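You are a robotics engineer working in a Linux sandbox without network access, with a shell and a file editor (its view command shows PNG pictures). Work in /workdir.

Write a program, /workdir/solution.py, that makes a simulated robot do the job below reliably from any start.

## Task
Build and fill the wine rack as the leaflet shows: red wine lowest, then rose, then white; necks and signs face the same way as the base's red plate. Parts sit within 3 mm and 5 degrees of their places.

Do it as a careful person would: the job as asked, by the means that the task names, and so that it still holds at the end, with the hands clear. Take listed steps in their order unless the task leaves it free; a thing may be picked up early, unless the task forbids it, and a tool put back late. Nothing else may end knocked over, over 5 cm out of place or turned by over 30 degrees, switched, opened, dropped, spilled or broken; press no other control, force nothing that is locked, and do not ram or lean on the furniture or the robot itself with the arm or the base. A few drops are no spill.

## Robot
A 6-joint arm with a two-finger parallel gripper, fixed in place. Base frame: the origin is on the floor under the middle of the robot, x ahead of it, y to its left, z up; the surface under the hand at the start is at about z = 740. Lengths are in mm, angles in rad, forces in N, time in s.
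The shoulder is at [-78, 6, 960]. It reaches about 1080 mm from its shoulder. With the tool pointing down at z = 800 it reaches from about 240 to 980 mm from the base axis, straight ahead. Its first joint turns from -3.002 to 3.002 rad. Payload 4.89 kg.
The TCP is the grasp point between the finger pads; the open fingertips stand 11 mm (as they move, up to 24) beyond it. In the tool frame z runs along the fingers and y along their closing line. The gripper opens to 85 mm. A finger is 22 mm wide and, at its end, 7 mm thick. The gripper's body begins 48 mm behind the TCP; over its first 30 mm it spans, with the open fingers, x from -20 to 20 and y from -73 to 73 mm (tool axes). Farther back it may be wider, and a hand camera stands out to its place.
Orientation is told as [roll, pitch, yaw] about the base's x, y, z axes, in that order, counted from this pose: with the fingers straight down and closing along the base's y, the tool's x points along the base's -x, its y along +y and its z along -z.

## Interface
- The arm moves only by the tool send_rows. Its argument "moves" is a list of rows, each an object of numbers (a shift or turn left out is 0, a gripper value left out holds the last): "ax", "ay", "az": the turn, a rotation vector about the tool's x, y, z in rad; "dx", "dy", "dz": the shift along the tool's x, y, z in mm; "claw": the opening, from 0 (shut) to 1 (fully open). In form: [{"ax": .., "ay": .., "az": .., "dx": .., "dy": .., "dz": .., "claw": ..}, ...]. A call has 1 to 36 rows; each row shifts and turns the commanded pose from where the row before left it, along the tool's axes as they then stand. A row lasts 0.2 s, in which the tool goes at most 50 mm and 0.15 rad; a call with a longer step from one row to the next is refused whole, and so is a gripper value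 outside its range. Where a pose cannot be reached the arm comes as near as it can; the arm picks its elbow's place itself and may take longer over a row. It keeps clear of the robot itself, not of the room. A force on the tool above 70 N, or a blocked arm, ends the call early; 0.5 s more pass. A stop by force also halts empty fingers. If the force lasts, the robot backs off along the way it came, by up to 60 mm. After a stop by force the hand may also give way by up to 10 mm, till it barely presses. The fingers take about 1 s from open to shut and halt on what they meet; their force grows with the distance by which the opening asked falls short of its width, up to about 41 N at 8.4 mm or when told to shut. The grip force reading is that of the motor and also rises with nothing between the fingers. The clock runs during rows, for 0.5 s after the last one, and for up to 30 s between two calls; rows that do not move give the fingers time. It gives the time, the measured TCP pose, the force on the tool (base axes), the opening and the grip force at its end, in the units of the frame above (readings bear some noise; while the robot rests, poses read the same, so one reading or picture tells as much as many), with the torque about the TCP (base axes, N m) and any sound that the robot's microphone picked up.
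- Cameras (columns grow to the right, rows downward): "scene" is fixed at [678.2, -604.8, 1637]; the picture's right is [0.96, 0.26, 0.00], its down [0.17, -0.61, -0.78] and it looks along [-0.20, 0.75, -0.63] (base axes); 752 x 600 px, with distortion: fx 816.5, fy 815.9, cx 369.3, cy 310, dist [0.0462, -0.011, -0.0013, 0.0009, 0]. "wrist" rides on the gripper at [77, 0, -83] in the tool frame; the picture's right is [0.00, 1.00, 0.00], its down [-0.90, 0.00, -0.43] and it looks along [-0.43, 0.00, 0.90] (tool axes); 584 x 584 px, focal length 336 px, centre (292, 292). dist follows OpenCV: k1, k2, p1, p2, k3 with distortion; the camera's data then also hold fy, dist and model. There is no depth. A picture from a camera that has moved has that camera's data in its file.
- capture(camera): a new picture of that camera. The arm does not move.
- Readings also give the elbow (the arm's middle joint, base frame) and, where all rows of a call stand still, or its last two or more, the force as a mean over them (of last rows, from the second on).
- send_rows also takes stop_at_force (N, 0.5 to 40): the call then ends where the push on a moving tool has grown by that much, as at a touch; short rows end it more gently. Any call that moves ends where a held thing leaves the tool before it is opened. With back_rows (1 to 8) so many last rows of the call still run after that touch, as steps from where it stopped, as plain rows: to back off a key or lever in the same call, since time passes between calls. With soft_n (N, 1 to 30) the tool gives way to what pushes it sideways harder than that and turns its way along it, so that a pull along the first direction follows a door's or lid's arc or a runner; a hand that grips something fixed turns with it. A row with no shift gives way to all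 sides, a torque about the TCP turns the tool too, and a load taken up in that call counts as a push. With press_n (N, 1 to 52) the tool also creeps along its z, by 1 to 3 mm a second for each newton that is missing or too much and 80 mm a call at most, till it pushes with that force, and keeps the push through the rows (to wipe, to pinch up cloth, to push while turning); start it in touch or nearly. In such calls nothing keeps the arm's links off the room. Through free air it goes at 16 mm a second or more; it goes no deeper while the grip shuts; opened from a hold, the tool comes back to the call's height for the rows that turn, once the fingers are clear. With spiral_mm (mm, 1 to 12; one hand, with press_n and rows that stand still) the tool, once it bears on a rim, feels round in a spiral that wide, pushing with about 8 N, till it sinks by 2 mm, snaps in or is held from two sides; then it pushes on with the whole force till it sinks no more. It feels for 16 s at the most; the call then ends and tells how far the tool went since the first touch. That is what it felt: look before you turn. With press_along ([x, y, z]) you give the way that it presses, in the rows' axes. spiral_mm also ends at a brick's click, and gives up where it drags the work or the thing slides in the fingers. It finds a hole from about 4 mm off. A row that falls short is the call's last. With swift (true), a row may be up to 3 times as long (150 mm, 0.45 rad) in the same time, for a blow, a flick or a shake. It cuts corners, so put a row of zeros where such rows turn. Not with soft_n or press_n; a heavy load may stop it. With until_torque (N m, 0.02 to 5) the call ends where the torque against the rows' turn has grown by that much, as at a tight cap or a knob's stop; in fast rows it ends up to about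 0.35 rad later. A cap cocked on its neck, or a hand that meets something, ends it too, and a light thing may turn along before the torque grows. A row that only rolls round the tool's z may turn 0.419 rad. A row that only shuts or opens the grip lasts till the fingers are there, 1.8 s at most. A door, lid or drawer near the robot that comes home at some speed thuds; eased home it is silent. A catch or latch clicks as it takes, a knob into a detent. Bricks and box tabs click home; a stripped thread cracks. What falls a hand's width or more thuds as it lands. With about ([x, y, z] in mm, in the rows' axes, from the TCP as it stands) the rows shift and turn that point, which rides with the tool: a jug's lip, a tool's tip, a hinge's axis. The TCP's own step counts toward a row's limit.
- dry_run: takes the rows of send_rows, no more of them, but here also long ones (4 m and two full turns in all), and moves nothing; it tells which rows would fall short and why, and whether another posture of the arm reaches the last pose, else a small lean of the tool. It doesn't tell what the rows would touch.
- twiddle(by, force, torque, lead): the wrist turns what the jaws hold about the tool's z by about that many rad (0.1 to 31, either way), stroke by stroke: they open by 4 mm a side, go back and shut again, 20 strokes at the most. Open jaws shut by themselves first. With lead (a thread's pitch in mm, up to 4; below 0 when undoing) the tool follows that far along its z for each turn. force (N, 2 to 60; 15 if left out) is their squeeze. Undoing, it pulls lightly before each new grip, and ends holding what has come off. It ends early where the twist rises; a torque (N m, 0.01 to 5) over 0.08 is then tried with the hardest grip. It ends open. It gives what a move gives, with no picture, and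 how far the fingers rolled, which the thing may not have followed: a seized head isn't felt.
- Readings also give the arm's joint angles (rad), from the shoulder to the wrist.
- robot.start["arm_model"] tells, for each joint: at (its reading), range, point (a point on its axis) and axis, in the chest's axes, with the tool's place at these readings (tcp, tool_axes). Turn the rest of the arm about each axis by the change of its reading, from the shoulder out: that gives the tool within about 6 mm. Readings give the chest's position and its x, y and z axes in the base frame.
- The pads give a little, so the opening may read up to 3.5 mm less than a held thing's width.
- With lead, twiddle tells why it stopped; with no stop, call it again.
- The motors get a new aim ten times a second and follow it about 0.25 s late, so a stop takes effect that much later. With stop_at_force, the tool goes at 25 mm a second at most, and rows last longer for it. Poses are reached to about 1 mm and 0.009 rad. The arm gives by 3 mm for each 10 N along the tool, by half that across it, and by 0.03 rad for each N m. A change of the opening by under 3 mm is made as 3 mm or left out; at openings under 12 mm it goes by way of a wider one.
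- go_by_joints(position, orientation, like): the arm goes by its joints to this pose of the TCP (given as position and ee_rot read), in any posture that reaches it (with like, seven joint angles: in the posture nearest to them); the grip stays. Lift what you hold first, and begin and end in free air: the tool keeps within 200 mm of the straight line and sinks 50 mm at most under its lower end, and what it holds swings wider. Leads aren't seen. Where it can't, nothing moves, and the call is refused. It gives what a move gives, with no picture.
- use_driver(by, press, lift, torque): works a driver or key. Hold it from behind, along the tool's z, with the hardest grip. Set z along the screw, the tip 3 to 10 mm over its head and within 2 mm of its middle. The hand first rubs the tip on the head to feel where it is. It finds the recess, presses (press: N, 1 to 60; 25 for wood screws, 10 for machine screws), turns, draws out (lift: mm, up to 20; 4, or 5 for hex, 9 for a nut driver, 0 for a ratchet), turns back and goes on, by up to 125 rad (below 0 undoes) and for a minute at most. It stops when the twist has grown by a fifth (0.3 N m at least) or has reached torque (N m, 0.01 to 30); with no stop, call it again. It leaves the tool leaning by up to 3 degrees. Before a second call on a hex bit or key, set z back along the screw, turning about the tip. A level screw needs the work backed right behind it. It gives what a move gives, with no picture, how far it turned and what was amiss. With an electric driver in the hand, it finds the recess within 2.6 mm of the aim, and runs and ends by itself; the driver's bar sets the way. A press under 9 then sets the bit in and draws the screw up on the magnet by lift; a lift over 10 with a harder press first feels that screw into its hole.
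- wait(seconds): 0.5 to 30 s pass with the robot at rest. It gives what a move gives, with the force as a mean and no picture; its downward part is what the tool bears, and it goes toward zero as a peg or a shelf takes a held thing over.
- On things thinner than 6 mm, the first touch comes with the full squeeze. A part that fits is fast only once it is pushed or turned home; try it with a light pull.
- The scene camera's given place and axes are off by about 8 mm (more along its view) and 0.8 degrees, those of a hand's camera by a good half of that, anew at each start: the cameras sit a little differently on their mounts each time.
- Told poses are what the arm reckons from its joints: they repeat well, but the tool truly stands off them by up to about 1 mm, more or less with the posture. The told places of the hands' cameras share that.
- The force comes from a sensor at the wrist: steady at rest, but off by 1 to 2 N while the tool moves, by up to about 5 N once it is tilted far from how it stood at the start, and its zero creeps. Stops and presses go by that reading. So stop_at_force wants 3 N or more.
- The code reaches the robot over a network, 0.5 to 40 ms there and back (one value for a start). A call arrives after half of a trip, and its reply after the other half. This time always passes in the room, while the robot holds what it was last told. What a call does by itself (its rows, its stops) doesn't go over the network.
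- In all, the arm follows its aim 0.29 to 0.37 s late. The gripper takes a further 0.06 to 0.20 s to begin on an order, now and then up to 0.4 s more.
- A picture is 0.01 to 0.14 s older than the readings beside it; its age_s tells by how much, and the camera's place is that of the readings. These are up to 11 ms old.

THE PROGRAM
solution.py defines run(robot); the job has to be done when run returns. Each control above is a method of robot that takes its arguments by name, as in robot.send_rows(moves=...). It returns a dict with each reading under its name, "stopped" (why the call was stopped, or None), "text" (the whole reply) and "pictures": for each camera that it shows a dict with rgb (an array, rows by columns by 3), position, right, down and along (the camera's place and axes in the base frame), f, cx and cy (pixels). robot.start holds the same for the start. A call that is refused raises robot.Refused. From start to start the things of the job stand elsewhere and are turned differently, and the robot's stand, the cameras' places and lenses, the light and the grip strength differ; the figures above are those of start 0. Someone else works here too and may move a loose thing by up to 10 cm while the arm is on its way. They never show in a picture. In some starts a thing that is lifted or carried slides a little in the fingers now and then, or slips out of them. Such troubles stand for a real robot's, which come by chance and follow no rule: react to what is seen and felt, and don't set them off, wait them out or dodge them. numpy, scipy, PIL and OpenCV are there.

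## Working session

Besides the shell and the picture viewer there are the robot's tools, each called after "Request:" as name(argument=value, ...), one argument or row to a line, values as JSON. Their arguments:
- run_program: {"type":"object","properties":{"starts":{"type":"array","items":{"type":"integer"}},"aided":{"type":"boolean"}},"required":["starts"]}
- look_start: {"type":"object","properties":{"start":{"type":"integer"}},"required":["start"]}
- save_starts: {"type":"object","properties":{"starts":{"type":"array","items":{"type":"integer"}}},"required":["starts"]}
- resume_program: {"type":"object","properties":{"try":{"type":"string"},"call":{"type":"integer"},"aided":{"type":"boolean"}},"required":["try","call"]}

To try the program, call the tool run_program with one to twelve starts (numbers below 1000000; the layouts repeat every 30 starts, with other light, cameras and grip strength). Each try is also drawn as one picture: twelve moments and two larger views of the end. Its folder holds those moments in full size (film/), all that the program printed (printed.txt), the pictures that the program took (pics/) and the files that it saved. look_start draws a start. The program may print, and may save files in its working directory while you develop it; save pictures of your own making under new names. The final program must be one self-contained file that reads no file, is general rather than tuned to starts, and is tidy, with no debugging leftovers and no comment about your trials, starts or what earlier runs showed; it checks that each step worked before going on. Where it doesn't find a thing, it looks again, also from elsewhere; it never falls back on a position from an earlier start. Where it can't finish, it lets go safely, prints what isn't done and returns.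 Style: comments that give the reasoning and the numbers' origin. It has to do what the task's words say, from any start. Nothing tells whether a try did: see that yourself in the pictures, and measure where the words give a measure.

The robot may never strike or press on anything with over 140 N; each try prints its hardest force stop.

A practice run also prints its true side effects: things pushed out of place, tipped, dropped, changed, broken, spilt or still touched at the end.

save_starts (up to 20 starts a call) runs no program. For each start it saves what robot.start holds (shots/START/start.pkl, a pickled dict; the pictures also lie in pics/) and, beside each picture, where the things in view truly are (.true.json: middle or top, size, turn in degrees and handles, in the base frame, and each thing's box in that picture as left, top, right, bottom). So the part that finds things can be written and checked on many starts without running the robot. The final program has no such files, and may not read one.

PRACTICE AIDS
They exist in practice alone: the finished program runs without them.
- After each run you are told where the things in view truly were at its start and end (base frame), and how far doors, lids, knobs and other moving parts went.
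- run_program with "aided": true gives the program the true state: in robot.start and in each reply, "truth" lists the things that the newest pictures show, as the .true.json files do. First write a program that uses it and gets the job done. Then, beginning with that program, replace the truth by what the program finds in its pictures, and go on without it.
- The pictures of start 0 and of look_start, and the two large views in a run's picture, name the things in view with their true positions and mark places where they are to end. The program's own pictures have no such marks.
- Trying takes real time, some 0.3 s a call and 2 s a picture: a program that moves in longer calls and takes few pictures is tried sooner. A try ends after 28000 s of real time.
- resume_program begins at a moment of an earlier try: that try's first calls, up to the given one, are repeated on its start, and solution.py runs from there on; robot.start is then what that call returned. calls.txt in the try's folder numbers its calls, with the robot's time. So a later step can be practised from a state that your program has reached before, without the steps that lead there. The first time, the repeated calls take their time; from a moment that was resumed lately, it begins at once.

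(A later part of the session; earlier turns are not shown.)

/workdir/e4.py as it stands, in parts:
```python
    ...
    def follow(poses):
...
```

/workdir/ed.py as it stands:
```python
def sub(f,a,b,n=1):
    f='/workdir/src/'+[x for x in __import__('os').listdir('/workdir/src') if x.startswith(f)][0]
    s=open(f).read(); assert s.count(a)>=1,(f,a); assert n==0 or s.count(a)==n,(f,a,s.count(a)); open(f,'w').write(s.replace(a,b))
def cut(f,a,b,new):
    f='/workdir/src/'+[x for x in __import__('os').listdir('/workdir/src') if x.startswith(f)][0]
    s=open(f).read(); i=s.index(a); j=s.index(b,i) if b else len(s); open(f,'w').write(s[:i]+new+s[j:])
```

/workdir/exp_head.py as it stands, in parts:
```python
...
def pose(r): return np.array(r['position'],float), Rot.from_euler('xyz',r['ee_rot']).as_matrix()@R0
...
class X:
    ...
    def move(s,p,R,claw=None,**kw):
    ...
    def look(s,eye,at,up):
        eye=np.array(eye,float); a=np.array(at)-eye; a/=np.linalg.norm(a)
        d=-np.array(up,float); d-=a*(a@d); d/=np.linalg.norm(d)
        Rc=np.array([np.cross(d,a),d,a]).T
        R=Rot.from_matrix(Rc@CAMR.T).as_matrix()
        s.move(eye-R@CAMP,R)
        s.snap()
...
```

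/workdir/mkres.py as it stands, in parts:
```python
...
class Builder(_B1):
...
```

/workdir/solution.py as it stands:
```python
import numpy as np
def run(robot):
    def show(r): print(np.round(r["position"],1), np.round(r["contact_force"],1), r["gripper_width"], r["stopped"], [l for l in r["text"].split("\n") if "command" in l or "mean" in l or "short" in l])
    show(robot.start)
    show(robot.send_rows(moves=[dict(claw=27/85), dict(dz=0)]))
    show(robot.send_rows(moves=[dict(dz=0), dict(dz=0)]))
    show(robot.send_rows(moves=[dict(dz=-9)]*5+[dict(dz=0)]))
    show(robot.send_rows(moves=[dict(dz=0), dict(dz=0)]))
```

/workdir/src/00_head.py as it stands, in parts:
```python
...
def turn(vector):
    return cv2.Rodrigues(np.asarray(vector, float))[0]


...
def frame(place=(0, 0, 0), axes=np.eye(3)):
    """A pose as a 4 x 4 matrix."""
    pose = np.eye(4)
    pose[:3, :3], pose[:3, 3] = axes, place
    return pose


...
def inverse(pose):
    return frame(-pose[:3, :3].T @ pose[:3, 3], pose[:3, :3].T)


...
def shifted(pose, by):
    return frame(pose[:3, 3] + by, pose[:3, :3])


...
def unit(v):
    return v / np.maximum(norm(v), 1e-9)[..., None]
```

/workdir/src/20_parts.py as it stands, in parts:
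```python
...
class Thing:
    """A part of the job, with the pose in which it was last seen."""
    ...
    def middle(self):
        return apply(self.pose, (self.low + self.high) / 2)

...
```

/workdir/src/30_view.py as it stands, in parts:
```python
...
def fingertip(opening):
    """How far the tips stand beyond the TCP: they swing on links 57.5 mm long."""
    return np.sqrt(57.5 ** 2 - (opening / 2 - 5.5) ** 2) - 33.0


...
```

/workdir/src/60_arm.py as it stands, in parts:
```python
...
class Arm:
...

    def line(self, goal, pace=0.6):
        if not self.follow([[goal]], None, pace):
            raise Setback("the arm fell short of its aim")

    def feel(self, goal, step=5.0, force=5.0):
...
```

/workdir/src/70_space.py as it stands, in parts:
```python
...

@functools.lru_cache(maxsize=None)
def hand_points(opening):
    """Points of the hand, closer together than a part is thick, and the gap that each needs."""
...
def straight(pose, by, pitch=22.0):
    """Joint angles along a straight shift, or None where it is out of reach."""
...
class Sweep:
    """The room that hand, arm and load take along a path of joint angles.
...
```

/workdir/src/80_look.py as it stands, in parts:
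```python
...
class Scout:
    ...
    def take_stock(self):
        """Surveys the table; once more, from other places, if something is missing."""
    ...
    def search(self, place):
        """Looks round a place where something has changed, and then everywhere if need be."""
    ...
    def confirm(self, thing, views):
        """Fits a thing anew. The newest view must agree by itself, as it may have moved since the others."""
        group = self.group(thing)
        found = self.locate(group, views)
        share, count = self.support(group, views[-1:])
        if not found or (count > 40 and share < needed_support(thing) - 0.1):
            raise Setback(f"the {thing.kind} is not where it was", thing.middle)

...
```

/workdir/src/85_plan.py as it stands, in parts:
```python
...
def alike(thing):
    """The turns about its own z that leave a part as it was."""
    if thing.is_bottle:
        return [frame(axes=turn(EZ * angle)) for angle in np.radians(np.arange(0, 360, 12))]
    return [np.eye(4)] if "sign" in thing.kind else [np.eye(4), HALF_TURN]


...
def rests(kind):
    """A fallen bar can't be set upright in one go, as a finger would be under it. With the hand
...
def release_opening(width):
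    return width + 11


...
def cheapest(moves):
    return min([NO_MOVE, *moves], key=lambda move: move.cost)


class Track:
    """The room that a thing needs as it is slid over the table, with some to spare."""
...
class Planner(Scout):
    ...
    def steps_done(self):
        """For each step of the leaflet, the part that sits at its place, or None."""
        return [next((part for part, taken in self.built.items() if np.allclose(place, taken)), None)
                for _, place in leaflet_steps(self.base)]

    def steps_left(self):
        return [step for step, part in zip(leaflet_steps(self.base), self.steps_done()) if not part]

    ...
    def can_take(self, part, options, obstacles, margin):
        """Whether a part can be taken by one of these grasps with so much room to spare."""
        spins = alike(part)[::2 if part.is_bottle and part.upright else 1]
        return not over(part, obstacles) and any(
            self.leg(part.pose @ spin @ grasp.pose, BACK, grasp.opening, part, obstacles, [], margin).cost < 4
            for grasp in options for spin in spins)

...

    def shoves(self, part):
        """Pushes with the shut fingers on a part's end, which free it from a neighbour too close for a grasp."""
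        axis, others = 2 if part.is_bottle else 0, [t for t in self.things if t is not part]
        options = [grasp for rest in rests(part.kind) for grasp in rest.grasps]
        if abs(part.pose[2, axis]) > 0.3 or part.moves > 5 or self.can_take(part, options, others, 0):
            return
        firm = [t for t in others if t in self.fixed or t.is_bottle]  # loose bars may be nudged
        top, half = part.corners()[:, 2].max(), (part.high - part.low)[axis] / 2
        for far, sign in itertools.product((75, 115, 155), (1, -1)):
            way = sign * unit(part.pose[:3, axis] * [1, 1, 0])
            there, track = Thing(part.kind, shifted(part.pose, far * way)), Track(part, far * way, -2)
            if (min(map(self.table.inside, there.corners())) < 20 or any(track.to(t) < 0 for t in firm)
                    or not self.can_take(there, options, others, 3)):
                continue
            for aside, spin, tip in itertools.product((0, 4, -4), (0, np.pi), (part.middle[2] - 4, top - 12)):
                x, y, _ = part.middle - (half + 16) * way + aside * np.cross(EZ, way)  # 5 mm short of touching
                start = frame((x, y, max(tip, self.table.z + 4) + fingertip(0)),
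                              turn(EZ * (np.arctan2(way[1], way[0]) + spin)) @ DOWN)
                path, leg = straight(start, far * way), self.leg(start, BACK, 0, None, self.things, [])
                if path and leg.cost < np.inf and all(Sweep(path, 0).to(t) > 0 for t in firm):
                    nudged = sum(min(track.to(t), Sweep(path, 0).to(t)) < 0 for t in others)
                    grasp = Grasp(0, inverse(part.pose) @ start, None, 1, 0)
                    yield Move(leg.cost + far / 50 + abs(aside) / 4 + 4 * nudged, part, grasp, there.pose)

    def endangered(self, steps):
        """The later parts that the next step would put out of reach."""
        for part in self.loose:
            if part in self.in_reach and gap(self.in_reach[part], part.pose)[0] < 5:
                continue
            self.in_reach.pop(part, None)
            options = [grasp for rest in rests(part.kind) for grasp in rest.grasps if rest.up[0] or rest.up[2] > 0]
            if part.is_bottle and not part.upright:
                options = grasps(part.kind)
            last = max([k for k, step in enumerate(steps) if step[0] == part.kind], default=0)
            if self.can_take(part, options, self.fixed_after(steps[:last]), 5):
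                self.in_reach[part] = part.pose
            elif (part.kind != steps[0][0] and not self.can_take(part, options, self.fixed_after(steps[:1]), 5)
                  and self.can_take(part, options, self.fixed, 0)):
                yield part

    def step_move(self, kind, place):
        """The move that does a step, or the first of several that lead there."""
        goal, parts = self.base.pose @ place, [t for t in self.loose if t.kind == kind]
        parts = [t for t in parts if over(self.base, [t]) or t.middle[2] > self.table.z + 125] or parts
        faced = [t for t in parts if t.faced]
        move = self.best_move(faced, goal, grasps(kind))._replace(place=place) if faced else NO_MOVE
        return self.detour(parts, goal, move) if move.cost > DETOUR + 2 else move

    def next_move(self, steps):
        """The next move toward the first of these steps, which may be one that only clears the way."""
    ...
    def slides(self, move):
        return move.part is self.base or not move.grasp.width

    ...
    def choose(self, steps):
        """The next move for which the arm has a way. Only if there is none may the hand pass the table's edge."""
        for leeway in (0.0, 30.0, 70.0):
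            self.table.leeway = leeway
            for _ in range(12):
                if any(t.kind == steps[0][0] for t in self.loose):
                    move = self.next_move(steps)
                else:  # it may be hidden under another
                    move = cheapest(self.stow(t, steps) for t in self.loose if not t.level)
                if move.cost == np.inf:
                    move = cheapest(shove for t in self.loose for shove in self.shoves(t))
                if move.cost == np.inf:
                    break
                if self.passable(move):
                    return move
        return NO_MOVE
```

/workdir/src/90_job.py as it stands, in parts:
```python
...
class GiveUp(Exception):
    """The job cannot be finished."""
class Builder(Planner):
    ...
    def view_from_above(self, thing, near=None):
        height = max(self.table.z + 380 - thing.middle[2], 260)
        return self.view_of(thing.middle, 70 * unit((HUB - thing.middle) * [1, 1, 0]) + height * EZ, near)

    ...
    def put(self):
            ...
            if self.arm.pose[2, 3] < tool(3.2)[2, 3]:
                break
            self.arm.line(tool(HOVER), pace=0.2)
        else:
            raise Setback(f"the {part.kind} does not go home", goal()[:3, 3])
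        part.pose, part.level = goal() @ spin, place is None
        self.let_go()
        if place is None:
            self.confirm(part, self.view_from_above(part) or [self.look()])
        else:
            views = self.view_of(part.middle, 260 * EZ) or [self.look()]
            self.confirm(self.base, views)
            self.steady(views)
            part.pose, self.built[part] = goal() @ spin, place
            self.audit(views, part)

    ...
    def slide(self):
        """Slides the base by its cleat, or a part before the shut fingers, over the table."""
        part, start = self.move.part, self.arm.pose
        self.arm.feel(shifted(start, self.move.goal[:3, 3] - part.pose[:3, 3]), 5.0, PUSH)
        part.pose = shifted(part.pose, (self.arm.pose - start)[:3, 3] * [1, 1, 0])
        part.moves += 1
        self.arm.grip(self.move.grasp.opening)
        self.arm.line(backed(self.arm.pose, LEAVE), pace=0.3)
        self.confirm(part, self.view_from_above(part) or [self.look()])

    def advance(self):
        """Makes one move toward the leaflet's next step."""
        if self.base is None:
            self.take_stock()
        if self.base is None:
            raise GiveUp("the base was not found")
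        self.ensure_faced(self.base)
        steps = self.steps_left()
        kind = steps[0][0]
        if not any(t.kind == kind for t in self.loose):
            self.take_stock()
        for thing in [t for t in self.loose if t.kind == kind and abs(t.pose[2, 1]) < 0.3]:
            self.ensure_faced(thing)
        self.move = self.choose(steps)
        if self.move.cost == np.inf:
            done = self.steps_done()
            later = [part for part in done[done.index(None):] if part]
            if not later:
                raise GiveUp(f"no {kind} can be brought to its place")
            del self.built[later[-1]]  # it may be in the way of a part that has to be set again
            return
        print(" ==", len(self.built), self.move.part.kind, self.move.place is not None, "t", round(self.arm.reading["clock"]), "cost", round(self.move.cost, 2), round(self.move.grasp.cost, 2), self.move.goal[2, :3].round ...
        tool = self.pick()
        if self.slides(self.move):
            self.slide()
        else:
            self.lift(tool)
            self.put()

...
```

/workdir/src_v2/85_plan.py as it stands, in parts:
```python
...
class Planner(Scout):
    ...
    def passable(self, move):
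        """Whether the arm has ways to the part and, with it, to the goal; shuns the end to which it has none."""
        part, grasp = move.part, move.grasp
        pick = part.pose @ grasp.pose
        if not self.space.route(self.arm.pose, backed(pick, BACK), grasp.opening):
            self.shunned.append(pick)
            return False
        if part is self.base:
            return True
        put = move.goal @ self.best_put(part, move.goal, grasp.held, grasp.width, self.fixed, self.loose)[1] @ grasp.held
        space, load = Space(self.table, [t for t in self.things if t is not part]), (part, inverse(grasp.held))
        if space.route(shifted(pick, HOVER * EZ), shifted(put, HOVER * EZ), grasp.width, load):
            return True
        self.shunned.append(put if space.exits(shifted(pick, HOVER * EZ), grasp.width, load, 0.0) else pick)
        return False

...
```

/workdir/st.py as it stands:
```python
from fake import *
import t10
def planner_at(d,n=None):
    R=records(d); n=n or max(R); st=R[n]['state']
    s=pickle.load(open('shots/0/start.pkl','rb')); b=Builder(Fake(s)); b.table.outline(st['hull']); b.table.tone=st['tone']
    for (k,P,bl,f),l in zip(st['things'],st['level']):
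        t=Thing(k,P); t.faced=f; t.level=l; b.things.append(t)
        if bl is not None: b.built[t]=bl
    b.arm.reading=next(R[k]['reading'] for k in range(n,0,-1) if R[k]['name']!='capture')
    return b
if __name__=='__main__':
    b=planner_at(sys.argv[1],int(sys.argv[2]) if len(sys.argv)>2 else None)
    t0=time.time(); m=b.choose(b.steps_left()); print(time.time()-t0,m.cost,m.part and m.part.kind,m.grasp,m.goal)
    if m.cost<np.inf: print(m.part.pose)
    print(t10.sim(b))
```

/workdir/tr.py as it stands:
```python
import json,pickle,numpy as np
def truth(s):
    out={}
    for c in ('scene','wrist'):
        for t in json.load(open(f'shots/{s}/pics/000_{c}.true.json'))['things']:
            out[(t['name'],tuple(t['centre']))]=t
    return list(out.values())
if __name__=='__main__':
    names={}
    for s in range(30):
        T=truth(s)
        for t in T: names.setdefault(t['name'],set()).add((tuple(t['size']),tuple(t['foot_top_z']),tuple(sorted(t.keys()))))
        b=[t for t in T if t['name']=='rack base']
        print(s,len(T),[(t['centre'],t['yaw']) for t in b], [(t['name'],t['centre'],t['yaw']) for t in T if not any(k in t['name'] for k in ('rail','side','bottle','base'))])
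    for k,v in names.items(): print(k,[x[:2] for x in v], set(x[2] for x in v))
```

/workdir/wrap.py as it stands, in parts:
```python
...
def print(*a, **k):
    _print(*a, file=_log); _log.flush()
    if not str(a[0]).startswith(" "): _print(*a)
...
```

```bash
cd /workdir && cp -r src src_v4 && cat ed.py && cat > k3.py <<'E'
from ed import *
sub('60','''    def line(self, goal, pace=0.6):
        if not self.follow([[goal]], None, pace):
''','''    def line(self, goal, pace=0.6):
        """Goes straight to a pose. After a push the commanded pose lies up to 8 mm deep, which a second go mends."""
        if not any(self.follow([[goal]], None, pace) for _ in range(2)):
''')
sub('85','''@functools.lru_cache(maxsize=None)
def grasps(kind, *families):''','''def end_holds(part, along, way, floor):
    """Holds that slide a part this way over the table; `along` is its length's direction.

    A pinch on a bar's very end could not carry it, but can drag it. A push
    with the shut fingers, which begins 5 mm short of it, needs no room beside it.
    """
    across, corners = np.cross(EZ, along), part.corners()
    half, top, holds = (part.high - part.low).max() / 2, corners[:, 2].max(), []
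    if part.level and not part.is_bottle:
        width = np.ptp(corners @ across)
        holds += [(0, end * (half - 6) * along, top - 20, release_opening(width), width) for end in (1, -1)]
    if abs(way @ along) > 0.9:
        holds += [(2 + abs(aside) / 4, aside * across - (half + 16) * way, tips, 1, 0)
                  for aside in (0, 4, -4) for tips in (part.middle[2] - 4, top - 12)]
    for (cost, offset, tips, opening, width), spin in itertools.product(holds, (0, np.pi)):
        x, y, _ = part.middle + offset
        tool = frame((x, y, max(tips, floor + 4) + fingertip(width)),
                     turn(EZ * (np.arctan2(along[1], along[0]) + spin)) @ DOWN)
        yield Grasp(cost, inverse(part.pose) @ tool, None, opening, width)


@functools.lru_cache(maxsize=None)
def grasps(kind, *families):''')
cut('85','    def shoves(self, part):','    def endangered(self, steps):','''    def shoves(self, part):
        """Slides that free a part from a neighbour too close for a grasp; in each direction the shortest."""
        length, others = part.pose[:3, 2 if part.is_bottle else 0], [t for t in self.things if t is not part]
        options = [grasp for rest in rests(part.kind) for grasp in rest.grasps]
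        if abs(length[2]) > 0.3 or part.moves > 5 or self.can_take(part, options, others, 0):
            return
        firm = [t for t in others if t in self.fixed or t.is_bottle]  # loose bars may be nudged
        along = unit(length * [1, 1, 0])

        def frees(by):
            there, track = Thing(part.kind, shifted(part.pose, by)), Track(part, by, -2)
            return (min(map(self.table.inside, there.corners())) > 20 and all(track.to(t) > 0 for t in firm)
                    and self.can_take(there, options, others, 5))

        for angle in np.radians(np.arange(0, 360, 45)):
            way = turn(EZ * angle) @ along
            holds = [(hold, self.leg(part.pose @ hold.pose, BACK, hold.opening, None, self.things, []).cost)
                     for hold in end_holds(part, along, way, self.table.z)]
            holds = [(hold, cost) for hold, cost in holds if cost < np.inf]
            far = next((far for far in (45, 80, 115, 155) if holds and frees(far * way)), None)
            for hold, cost in holds if far else []:
                path = straight(part.pose @ hold.pose, far * way)
                sweeps = [Sweep(path, hold.opening), Track(part, far * way, -2)] if path else []
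                nudged = [t for t in others if any(sweep.to(t) < 0 for sweep in sweeps)]
                if path and not any(t in firm for t in nudged):
                    yield Move(hold.cost + cost + far / 50 + 4 * len(nudged), part, hold, shifted(part.pose, far * way))

''')
sub('85','return move.part is self.base or not move.grasp.width','return move.part is self.base or move.grasp.held is None')
sub('90','''        """Slides the base by its cleat, or a part before the shut fingers, over the table."""''','''        """Slides the base by its cleat, or a part by its end, over the table."""''')
sub('90','''        self.confirm(part, self.view_from_above(part) or [self.look()])

    def advance''','''        if part is self.base:
            self.confirm(part, self.view_from_above(part) or [self.look()])
        else:  # its neighbour may have come along
            self.search(part.middle)

    def advance''')
sub('90','''        self.move = self.choose(steps)
        if self.move.cost == np.inf:
            done = self.steps_done()
''','''        self.move = self.choose(steps)
        if self.move.cost == np.inf:  # the model may be out of date
            self.shunned.clear()
            self.take_stock()
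            steps = self.steps_left()
            self.move = self.choose(steps)
        if self.move.cost == np.inf:
            done = self.steps_done()
''')
E
python k3.py && cat mk.sh fake.py && sh mk.sh && cat > k4.py <<'E'
from st import *
for n in (173,185,197):
    b=planner_at('runs/025_start215',n)
    t0=time.time(); m=b.choose(b.steps_left()); print(n,round(time.time()-t0,1),m.cost,m.part and m.part.kind,m.grasp and (m.grasp.opening,m.grasp.width))
    if m.cost<np.inf: print(m.part.middle, (m.goal-m.part.pose)[:3,3], (m.part.pose@m.grasp.pose)[:3,3])
E
timeout 500 python k4.py
```

```text
def sub(f,a,b,n=1):
    f='/workdir/src/'+[x for x in __import__('os').listdir('/workdir/src') if x.startswith(f)][0]
    s=open(f).read(); assert s.count(a)>=1,(f,a); assert n==0 or s.count(a)==n,(f,a,s.count(a)); open(f,'w').write(s.replace(a,b))
def cut(f,a,b,new):
    f='/workdir/src/'+[x for x in __import__('os').listdir('/workdir/src') if x.startswith(f)][0]
    s=open(f).read(); i=s.index(a); j=s.index(b,i) if b else len(s); open(f,'w').write(s[:i]+new+s[j:])
cd /workdir; cat src/*.py wrap.py $1 > solution.py; python -m pyflakes solution.py 2>/dev/null; python -c "import ast;ast.parse(open('solution.py').read())"
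from dev import *
class Fake:
    """kinematic stand-in with blank pictures"""
    def __init__(s,st): s.start=st; s.P=frame(st['position'],Rotation.from_euler('xyz',st['ee_rot']).as_matrix()@DOWN); s.t=0; s.w=85.
    def send_rows(s,moves,**k):
        assert 1<=len(moves)<=36
        for m in moves:
            d=np.array([m[k] for k in('dx','dy','dz')]);a=np.array([m[k] for k in('ax','ay','az')])
            assert norm(d)<=50 and norm(a)<=.15,(d,a)
            s.P=s.P@frame(d,turn(a)); s.w=m.get('claw',s.w/85)*85
        s.t+=.2*len(moves)+.5
        return dict(position=s.P[:3,3],ee_rot=Rotation.from_matrix(s.P[:3,:3]@DOWN).as_euler('xyz'),gripper_width=s.w,stopped=None,clock=s.t,contact_force=[0,0,0])
if __name__=='__main__':
  for s in (0,4,12,29):
    st=pickle.load(open(f'shots/{s}/start.pkl','rb')); f=Fake(st); sc=Scout(f)
    lens,views=survey_views(f'runs/009_start{s+30}')
    print(sc.table.hull is not None)
    for v in views: sc.table.learn(v)
    sc.look=lambda:(print(f.P[:3,3].round(),end=' '),views[0])[1]
    t0=time.time(); n=len(sc.survey()); print('\n',n,f.t,time.time()-t0)
173 22.8 2.5666666681038577 red sign (27.000000010107215, 16.000000010107215)
[278.553 715.045 757.   ] [ 32.142 -31.494   0.   ] [358.551 636.659 778.446]
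185 16.1 2.5666666681038577 red sign (27.000000010107215, 16.000000010107215)
[278.553 715.045 757.   ] [ 32.142 -31.494   0.   ] [358.551 636.659 778.446]
197 17.7 inf None None
```

```bash
cd /workdir && cat > k5.py <<'E'
from st import *
b=planner_at('runs/025_start215',int(sys.argv[1]))
for part in [t for t in b.loose if t.kind=='oak rail']:
    others=[t for t in b.things if t is not part]
    options=[g for r in rests(part.kind) for g in r.grasps]
    print(part.middle, 'can', b.can_take(part,options,others,0), len(options))
    along=part.pose[:3,0]
    for a in np.radians(np.arange(0,360,45)):
        way=turn(EZ*a)@along
        hs=[round(b.leg(part.pose@h.pose,BACK,h.opening,None,b.things,[]).cost,1) for h in end_holds(part,along,way,740)]
        print(way.round(1),hs,[(round(min(map(b.table.inside,part.corners()+f*way))),[t.kind for t in others if Track(part,f*way,-2).to(t)<0],b.can_take(Thing(part.kind,shifted(part.pose,f*way)),options,others,5),b.can_take(Thing(part.kind,shifted(part.pose,f*way)),options,others,2)) for f in (45,80)])
E
timeout 500 python k5.py 197
```

```text
[123.095 521.366 758.   ] can True 572
[-0.7  0.7  0. ] [1.7, 1.7, inf, inf, inf, inf, 2.6, 2.6, 2.6, 2.6, 1.8, 1.8, inf, inf, inf, inf] [(69, [], True, True), (70, [], True, True)]
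[-1.  0.  0.] [1.7, 1.7, inf, inf] [(37, [], True, True), (13, [], True, True)]
[-0.7 -0.7  0. ] [1.7, 1.7, inf, inf] [(23, [], True, True), (-12, [], True, True)]
[-0. -1.  0.] [1.7, 1.7, inf, inf] [(35, [], True, True), (9, [], True, True)]
[ 0.7 -0.7  0. ] [1.7, 1.7, inf, inf, 1.8, 1.8, 1.8, 1.8, 1.8, 1.8, 1.8, 1.8, 1.8, 1.8, 1.8, 1.8] [(66, [], False, False), (65, ['base'], False, False)]
[ 1. -0.  0.] [1.7, 1.7, inf, inf] [(98, ['oak rail'], False, False), (122, ['oak rail'], True, True)]
[0.7 0.7 0. ] [1.7, 1.7, inf, inf] [(112, ['oak rail'], False, False), (147, ['dark rail'], False, False)]
[0. 1. 0.] [1.7, 1.7, inf, inf] [(100, ['oak rail'], False, False), (126, ['oak rail'], True, True)]
[177.17  491.777 758.   ] can True 572
[-0.7  0.7  0. ] [inf, inf, inf, inf, inf, inf, inf, inf, inf, inf, inf, inf, inf, inf, inf, inf] [(86, [], False, False), (87, [], False, False)]
[-1.  0.  0.] [inf, inf, inf, inf] [(54, ['oak rail'], False, False), (30, ['oak rail'], True, True)]
[-0.7 -0.7  0. ] [inf, inf, inf, inf] [(40, ['oak rail'], False, False), (5, ['oak rail'], True, True)]
[-0. -1.  0.] [inf, inf, inf, inf] [(53, ['base', 'oak rail'], False, False), (27, ['base', 'oak rail', 'dark rail'], True, True)]
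[ 0.7 -0.7  0. ] [inf, inf, inf, inf, inf, inf, 2.9, 2.9, inf, inf, inf, inf, 2.9, 2.9, 1.8, 1.8] [(84, ['base', 'dark rail'], False, False), (84, ['base', 'dark rail'], False, False)]
[ 1. -0.  0.] [inf, inf, inf, inf] [(116, ['base', 'dark rail'], False, False), (141, ['base', 'dark rail'], False, False)]
[0.7 0.7 0. ] [inf, inf, inf, inf] [(130, [], True, True), (165, ['base', 'dark rail'], False, False)]
[0. 1. 0.] [inf, inf, inf, inf] [(118, [], True, True), (143, ['dark rail'], False, False)]
```

```bash
cd /workdir && cat > k6.py <<'E'
from st import *
b=planner_at('runs/025_start215',int(sys.argv[1]))
for part in [t for t in b.loose if t.kind=='oak rail']:
    others=[t for t in b.things if t is not part]
    for r in rests(part.kind):
        for g in r.grasps:
            for s in alike(part):
                l=b.leg(part.pose@s@g.pose,BACK,g.opening,part,others,[],0)
                if l.cost<4: print(part.middle,r.up,round(l.cost,1),round(g.cost,1),g.pose[:3,3],g.pose[:3,2],g.opening)
steps=b.steps_left()
m=b.step_move(*steps[0]); print(m.cost,m.part and m.part.middle,m.place is None,[[t.kind for t in l.blockers] for l in m.legs])
m=b.next_move(steps); print(m.cost)
E
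timeout 500 python k6.py 197
```

```text
[123.095 521.366 758.   ] [0. 0. 1.] 3.6 14.6 [-66.894  -6.142  38.83 ] [-0.259  0.512 -0.819] 42.8637188996174
[177.17  491.777 758.   ] [0. 0. 1.] 3.6 14.6 [-66.894  -6.142  38.83 ] [-0.259  0.512 -0.819] 42.8637188996174
9.000000001625045 [123.095 521.366 758.   ] False [['oak rail'], []]
inf
```

```bash
cd /workdir && cat > k3.py <<'E'
from ed import *
sub('85','''        options = [grasp for rest in rests(part.kind) for grasp in rest.grasps]
        if abs(length[2])''','''        options = [grasp for rest in rests(part.kind) for grasp in rest.grasps if grasp.cost < 7]
        if abs(length[2])''')
sub('85','''                if move.cost == np.inf:
                    move = cheapest(shove for t in self.loose for shove in self.shoves(t))
                if move.cost == np.inf:
                    break
''','''                for parts in ([t for t in self.loose if t.kind == steps[0][0]], self.loose):
                    move = move if move.cost < np.inf else cheapest(shove for t in parts for shove in self.shoves(t))
                if move.cost == np.inf:
                    break
''')
E
python k3.py && sh mk.sh && timeout 500 python k4.py; cat > k7.py <<'E'
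from dev import *
for k in ('oak rail','side board','red sign','black sign','red wine'):
    print(k,[(r.up,len(r.grasps),np.round(np.percentile([g.cost for g in r.grasps],[0,25,50,75,100]),1)) for r in rests(k)])
E
python k7.py
```

```text
173 9.8 5.433333333775215 oak rail (1, 0)
[123.095 521.366 758.   ] [-54.985  58.109   0.   ] [215.195 424.034 788.236]
185 8.4 2.5666666668783895 oak rail (27.000000001474973, 16.000000001474973)
[123.095 521.366 758.   ] [-30.929  32.686   0.   ] [ 46.115 602.718 780.446]
197 8.2 2.5666666668783895 oak rail (27.000000001474973, 16.000000001474973)
[123.095 521.366 758.   ] [-30.929  32.686   0.   ] [ 46.115 602.718 780.446]
oak rail [(array([0., 0., 1.]), 76, array([ 0. ,  6.1,  9.2, 12. , 16. ])), (array([1., 0., 0.]), 248, array([ 0. ,  3.6,  5. ,  7.1, 16. ])), (array([0., 1., 0.]), 172, array([0. , 2.5, 4. , 6.1, 7.6])), (array([-0., -0., -1.]), 76, array([ 0. ,  6.1,  9.2, 12. , 16. ]))]
side board [(array([0., 0., 1.]), 114, array([ 0. ,  4.5,  8.1, 10.6, 13. ])), (array([1., 0., 0.]), 288, array([ 0. ,  2.4,  3.9,  6.6, 13. ])), (array([0., 1., 0.]), 174, array([0. , 2.3, 2.5, 4. , 6.4])), (array([-0., -0., -1.]), 114, array([ 0. ,  4.5,  8.1, 10.6, 13. ]))]
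red sign [(array([0., 0., 1.]), 228, array([ 0. ,  5.6,  8.8, 11.6, 15. ])), (array([1., 0., 0.]), 708, array([ 0. ,  2.7,  4.7,  6.5, 15. ])), (array([-1., -0., -0.]), 708, array([ 0. ,  2.7,  4.7,  6.5, 15. ])), (array([0., 1., 0.]), 480, array([0. , 2.5, 3.7, 5.1, 7.6])), (array([-0., -1., -0.]), 480, array([0. , 2.5, 3.7, 5.1, 7.6])), (array([-0., -0., -1.]), 228, array([ 0. ,  5.6,  8.8, 11.6, 15. ]))]
black sign [(array([0., 0., 1.]), 228, array([ 0. ,  5.6,  8.8, 11.6, 15. ])), (array([1., 0., 0.]), 696, array([ 0. ,  2.7,  4.7,  6.6, 15. ])), (array([-1., -0., -0.]), 696, array([ 0. ,  2.7,  4.7,  6.6, 15. ])), (array([0., 1., 0.]), 468, array([0. , 2.5, 3.7, 5.1, 7.6])), (array([-0., -1., -0.]), 468, array([0. , 2.5, 3.7, 5.1, 7.6])), (array([-0., -0., -1.]), 228, array([ 0. ,  5.6,  8.8, 11.6, 15. ]))]
red wine [(array([-1., -0., -0.]), 16, array([0. , 0.5, 2.5, 3.4, 5. ])), (array([0., 0., 1.]), 12, array([0. , 1.9, 3. , 3.8, 5.7]))]
```

```bash
cd /workdir && cat > tail_stop.py <<'E'

_adv=Builder.advance
def _adv2(self):
    if len(self.built)>=_STOP: raise GiveUp("dev stop")
    return _adv(self)
Builder.advance=_adv2
_STOP=8
E
python mkres.py runs/025_start215 183 tail_stop.py && echo ok
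```

```text
ok
```

Request:
resume_program(
  try="025_start215",
  call=183,
)

```text
start 215: the program ran to its end; ended at 527 s after 67 calls; force stops 0; side effects: none; picture: runs/027_start215/film.png
truly, at the start (base frame, mm): rack base middle [374.0, 399.0, 758.0], turned -126.0 degrees; dark neck rail middle [133.0, 648.0, 762.0], turned -34.0 degrees; oak bottle rail middle [90.0, 483.0, 758.0], turned -46.0 degrees; red wine quarter bottle middle [788.0, 106.0, 834.0], turned 165.0 degrees; red wine quarter bottle middle [651.0, 0.0, 834.0], turned 78.0 degrees; pale side board middle [483.0, 312.0, 773.0], turned 45.0 degrees; pale side board middle [506.0, 223.0, 773.0], turned 37.0 degrees; dark neck rail middle [230.0, 642.0, 762.0], turned -48.0 degrees; oak bottle rail middle [143.0, 555.0, 758.0], turned -47.0 degrees; rose wine quarter bottle middle [703.0, 506.0, 834.0], turned 171.0 degrees; rose wine quarter bottle middle [535.0, 561.0, 834.0], turned 97.0 degrees; pale side board middle [525.0, 156.0, 773.0], turned 42.0 degrees; pale side board middle [580.0, 142.0, 773.0], turned 46.0 degrees; dark neck rail middle [243.0, 700.0, 762.0], turned -47.0 degrees; oak bottle rail middle [123.0, 521.0, 758.0], turned -46.0 degrees; white wine quarter bottle middle [607.0, 323.0, 834.0], turned -61.0 degrees
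truly, at the end (base frame, mm): rack base middle [374.0, 399.0, 758.0], turned -126.0 degrees; dark neck rail middle [329.0, 432.0, 864.0], turned -126.0 degrees; oak bottle rail middle [418.0, 367.0, 782.0], turned -126.0 degrees; red wine quarter bottle middle [356.0, 362.0, 812.0], turned -126.0 degrees; red wine quarter bottle middle [405.0, 426.0, 812.0], turned -126.0 degrees; pale side board middle [483.0, 312.0, 773.0], turned 45.0 degrees; pale side board middle [319.0, 325.0, 821.0], turned 144.0 degrees; dark neck rail middle [329.0, 432.0, 786.0], turned -126.0 degrees; oak bottle rail middle [177.0, 492.0, 758.0], turned -46.0 degrees; rose wine quarter bottle middle [703.0, 506.0, 834.0], turned 171.0 degrees; rose wine quarter bottle middle [535.0, 561.0, 834.0], turned 97.0 degrees; pale side board middle [428.0, 474.0, 821.0], turned -36.0 degrees; pale side board middle [580.0, 142.0, 773.0], turned 46.0 degrees; dark neck rail middle [243.0, 700.0, 762.0], turned -47.0 degrees; oak bottle rail middle [418.0, 367.0, 860.0], turned 54.0 degrees; white wine quarter bottle middle [607.0, 323.0, 834.0], turned -61.0 degrees
Setback: resumed.
Stopped, as dev stop. Not done: rose wine, rose wine, side board, side board, oak rail, dark rail, white wine, white wine, side board, side board, black sign, red sign.
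real s 104 cpu 17
```

```bash
cd /workdir && cat runs/027_start215/log.txt | cut -c1-150 | head -70
```

```text
Setback: resumed.
   at 6 [ 223.  410. 1024.] 0.0
  # 185
  # 187
  # 189
  # 191
  # 193
   locate base 7 0.8 2836.0 [0.203 0.001]
   locate side board 1 0.89 474.0 [0.219 0.   ]
   sits side board True [ 0.25 -1.28  0.  ] 0.0
   locate side board 1 0.92 413.0 [0.082 0.   ]
   sits side board True [-0.14 -0.18 -0.  ] 0.0
   locate red wine 1 0.71 419.0 [0.974 0.005]
   sits red wine True [-0.43 -0.22 -0.  ] 0.005
   locate red wine 1 0.71 421.0 [0.613 0.002]
   sits red wine True [-0.87  1.4  -0.  ] 0.002
   locate oak rail 1 0.34 501.0 [2.027 0.001]
   locate dark rail 1 0.92 424.0 [0.096 0.   ]
   locate oak rail 1 0.78 637.0 [4.744 0.004]
   hunt oak rail 6.0 0.86 [143. 498. 758.]
   hunt oak rail 6.0 0.86 [143. 498. 758.]
   hunt oak rail 6.0 0.86 [143. 498. 758.]
   hunt oak rail 5.9 0.86 [143. 498. 758.]
   hunt oak rail 5.7 0.86 [143. 498. 758.]
   hunt oak rail 5.6 0.86 [143. 498. 758.]
   found oak rail [143. 498. 758.] [0. 0. 1.] True
 == 6 oak rail False t 408 cost 2.57 0 [0. 0. 1.]
  # 195
   locate oak rail 1 0.85 155.0 [0.313 0.   ]
  # 197
   locate oak rail 1 0.93 311.0 [0.122 0.   ]
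   gripped None 16.0 23.0 [ 0.1 -0.1  0. ] [0.414 0.005]
  # 205
  # 207
  # 209
  # 211
  # 213
   locate red sign 1 0.94 500.0 [0.163 0.   ]
   locate dark rail 1 0.93 708.0 [0.254 0.   ]
   locate dark rail 1 0.95 670.0 [0.18 0.  ]
   locate oak rail 1 0.9 611.0 [0.198 0.001]
   locate oak rail 1 0.88 662.0 [0.313 0.003]
 == 6 oak rail True t 453 cost 8.18 4.0 [0. 0. 1.]
  # 215
   locate oak rail 1 0.77 144.0 [0.195 0.   ]
  # 217
   locate oak rail 1 0.87 337.0 [0.404 0.001]
   gripped None 16.0 22.5 [-0.2 -0.8  0.8] [1.28  0.008]
  # 223
   in hand [0.77, 0.94] 0.99 [-0.24 -0.04  6.4 ] [-0.     0.078 -0.   ]
   locate base 7 0.81 551.0 [0.207 0.   ]
  # 225
   in hand [0.98] 0.98 [ 0.06  0.03 -1.63] [-0.001 -0.016  0.   ]
   locate base 7 0.92 676.0 [0.221 0.001]
   off [ 0.19  0.82 -0.94] 0.0198
  # 227 stopped: stopped in row 15: the force on the tool changed by as much as was asked; the commanded pose now lies on the row's line, as far along
   down [0.01 0.28 0.04] [ 0.5 -0.1  1. ]
  # 231
   locate base 7 0.84 692.0 [0.195 0.001]
   anchor [0. 0. 0.] 140
   locate oak rail 1 0.91 194.0 [0.614 0.005]
   seat 0.4
   locate oak rail 1 0.91 194.0 [0.425 0.   ]
   sits oak rail True [-0.08 -0.42  0.  ] 0.0
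 == 7 dark rail True t 490 cost 2.0 0.0 [-0.  0.  1.]
  # 233
   locate dark rail 1 0.94 195.0 [0.131 0.002]
  # 235
   locate dark rail 1 0.91 488.0 [0.074 0.001]
   gripped None 16.0 22.7 [ 0.4 -0.1  0.5] [0.895 0.007]
```

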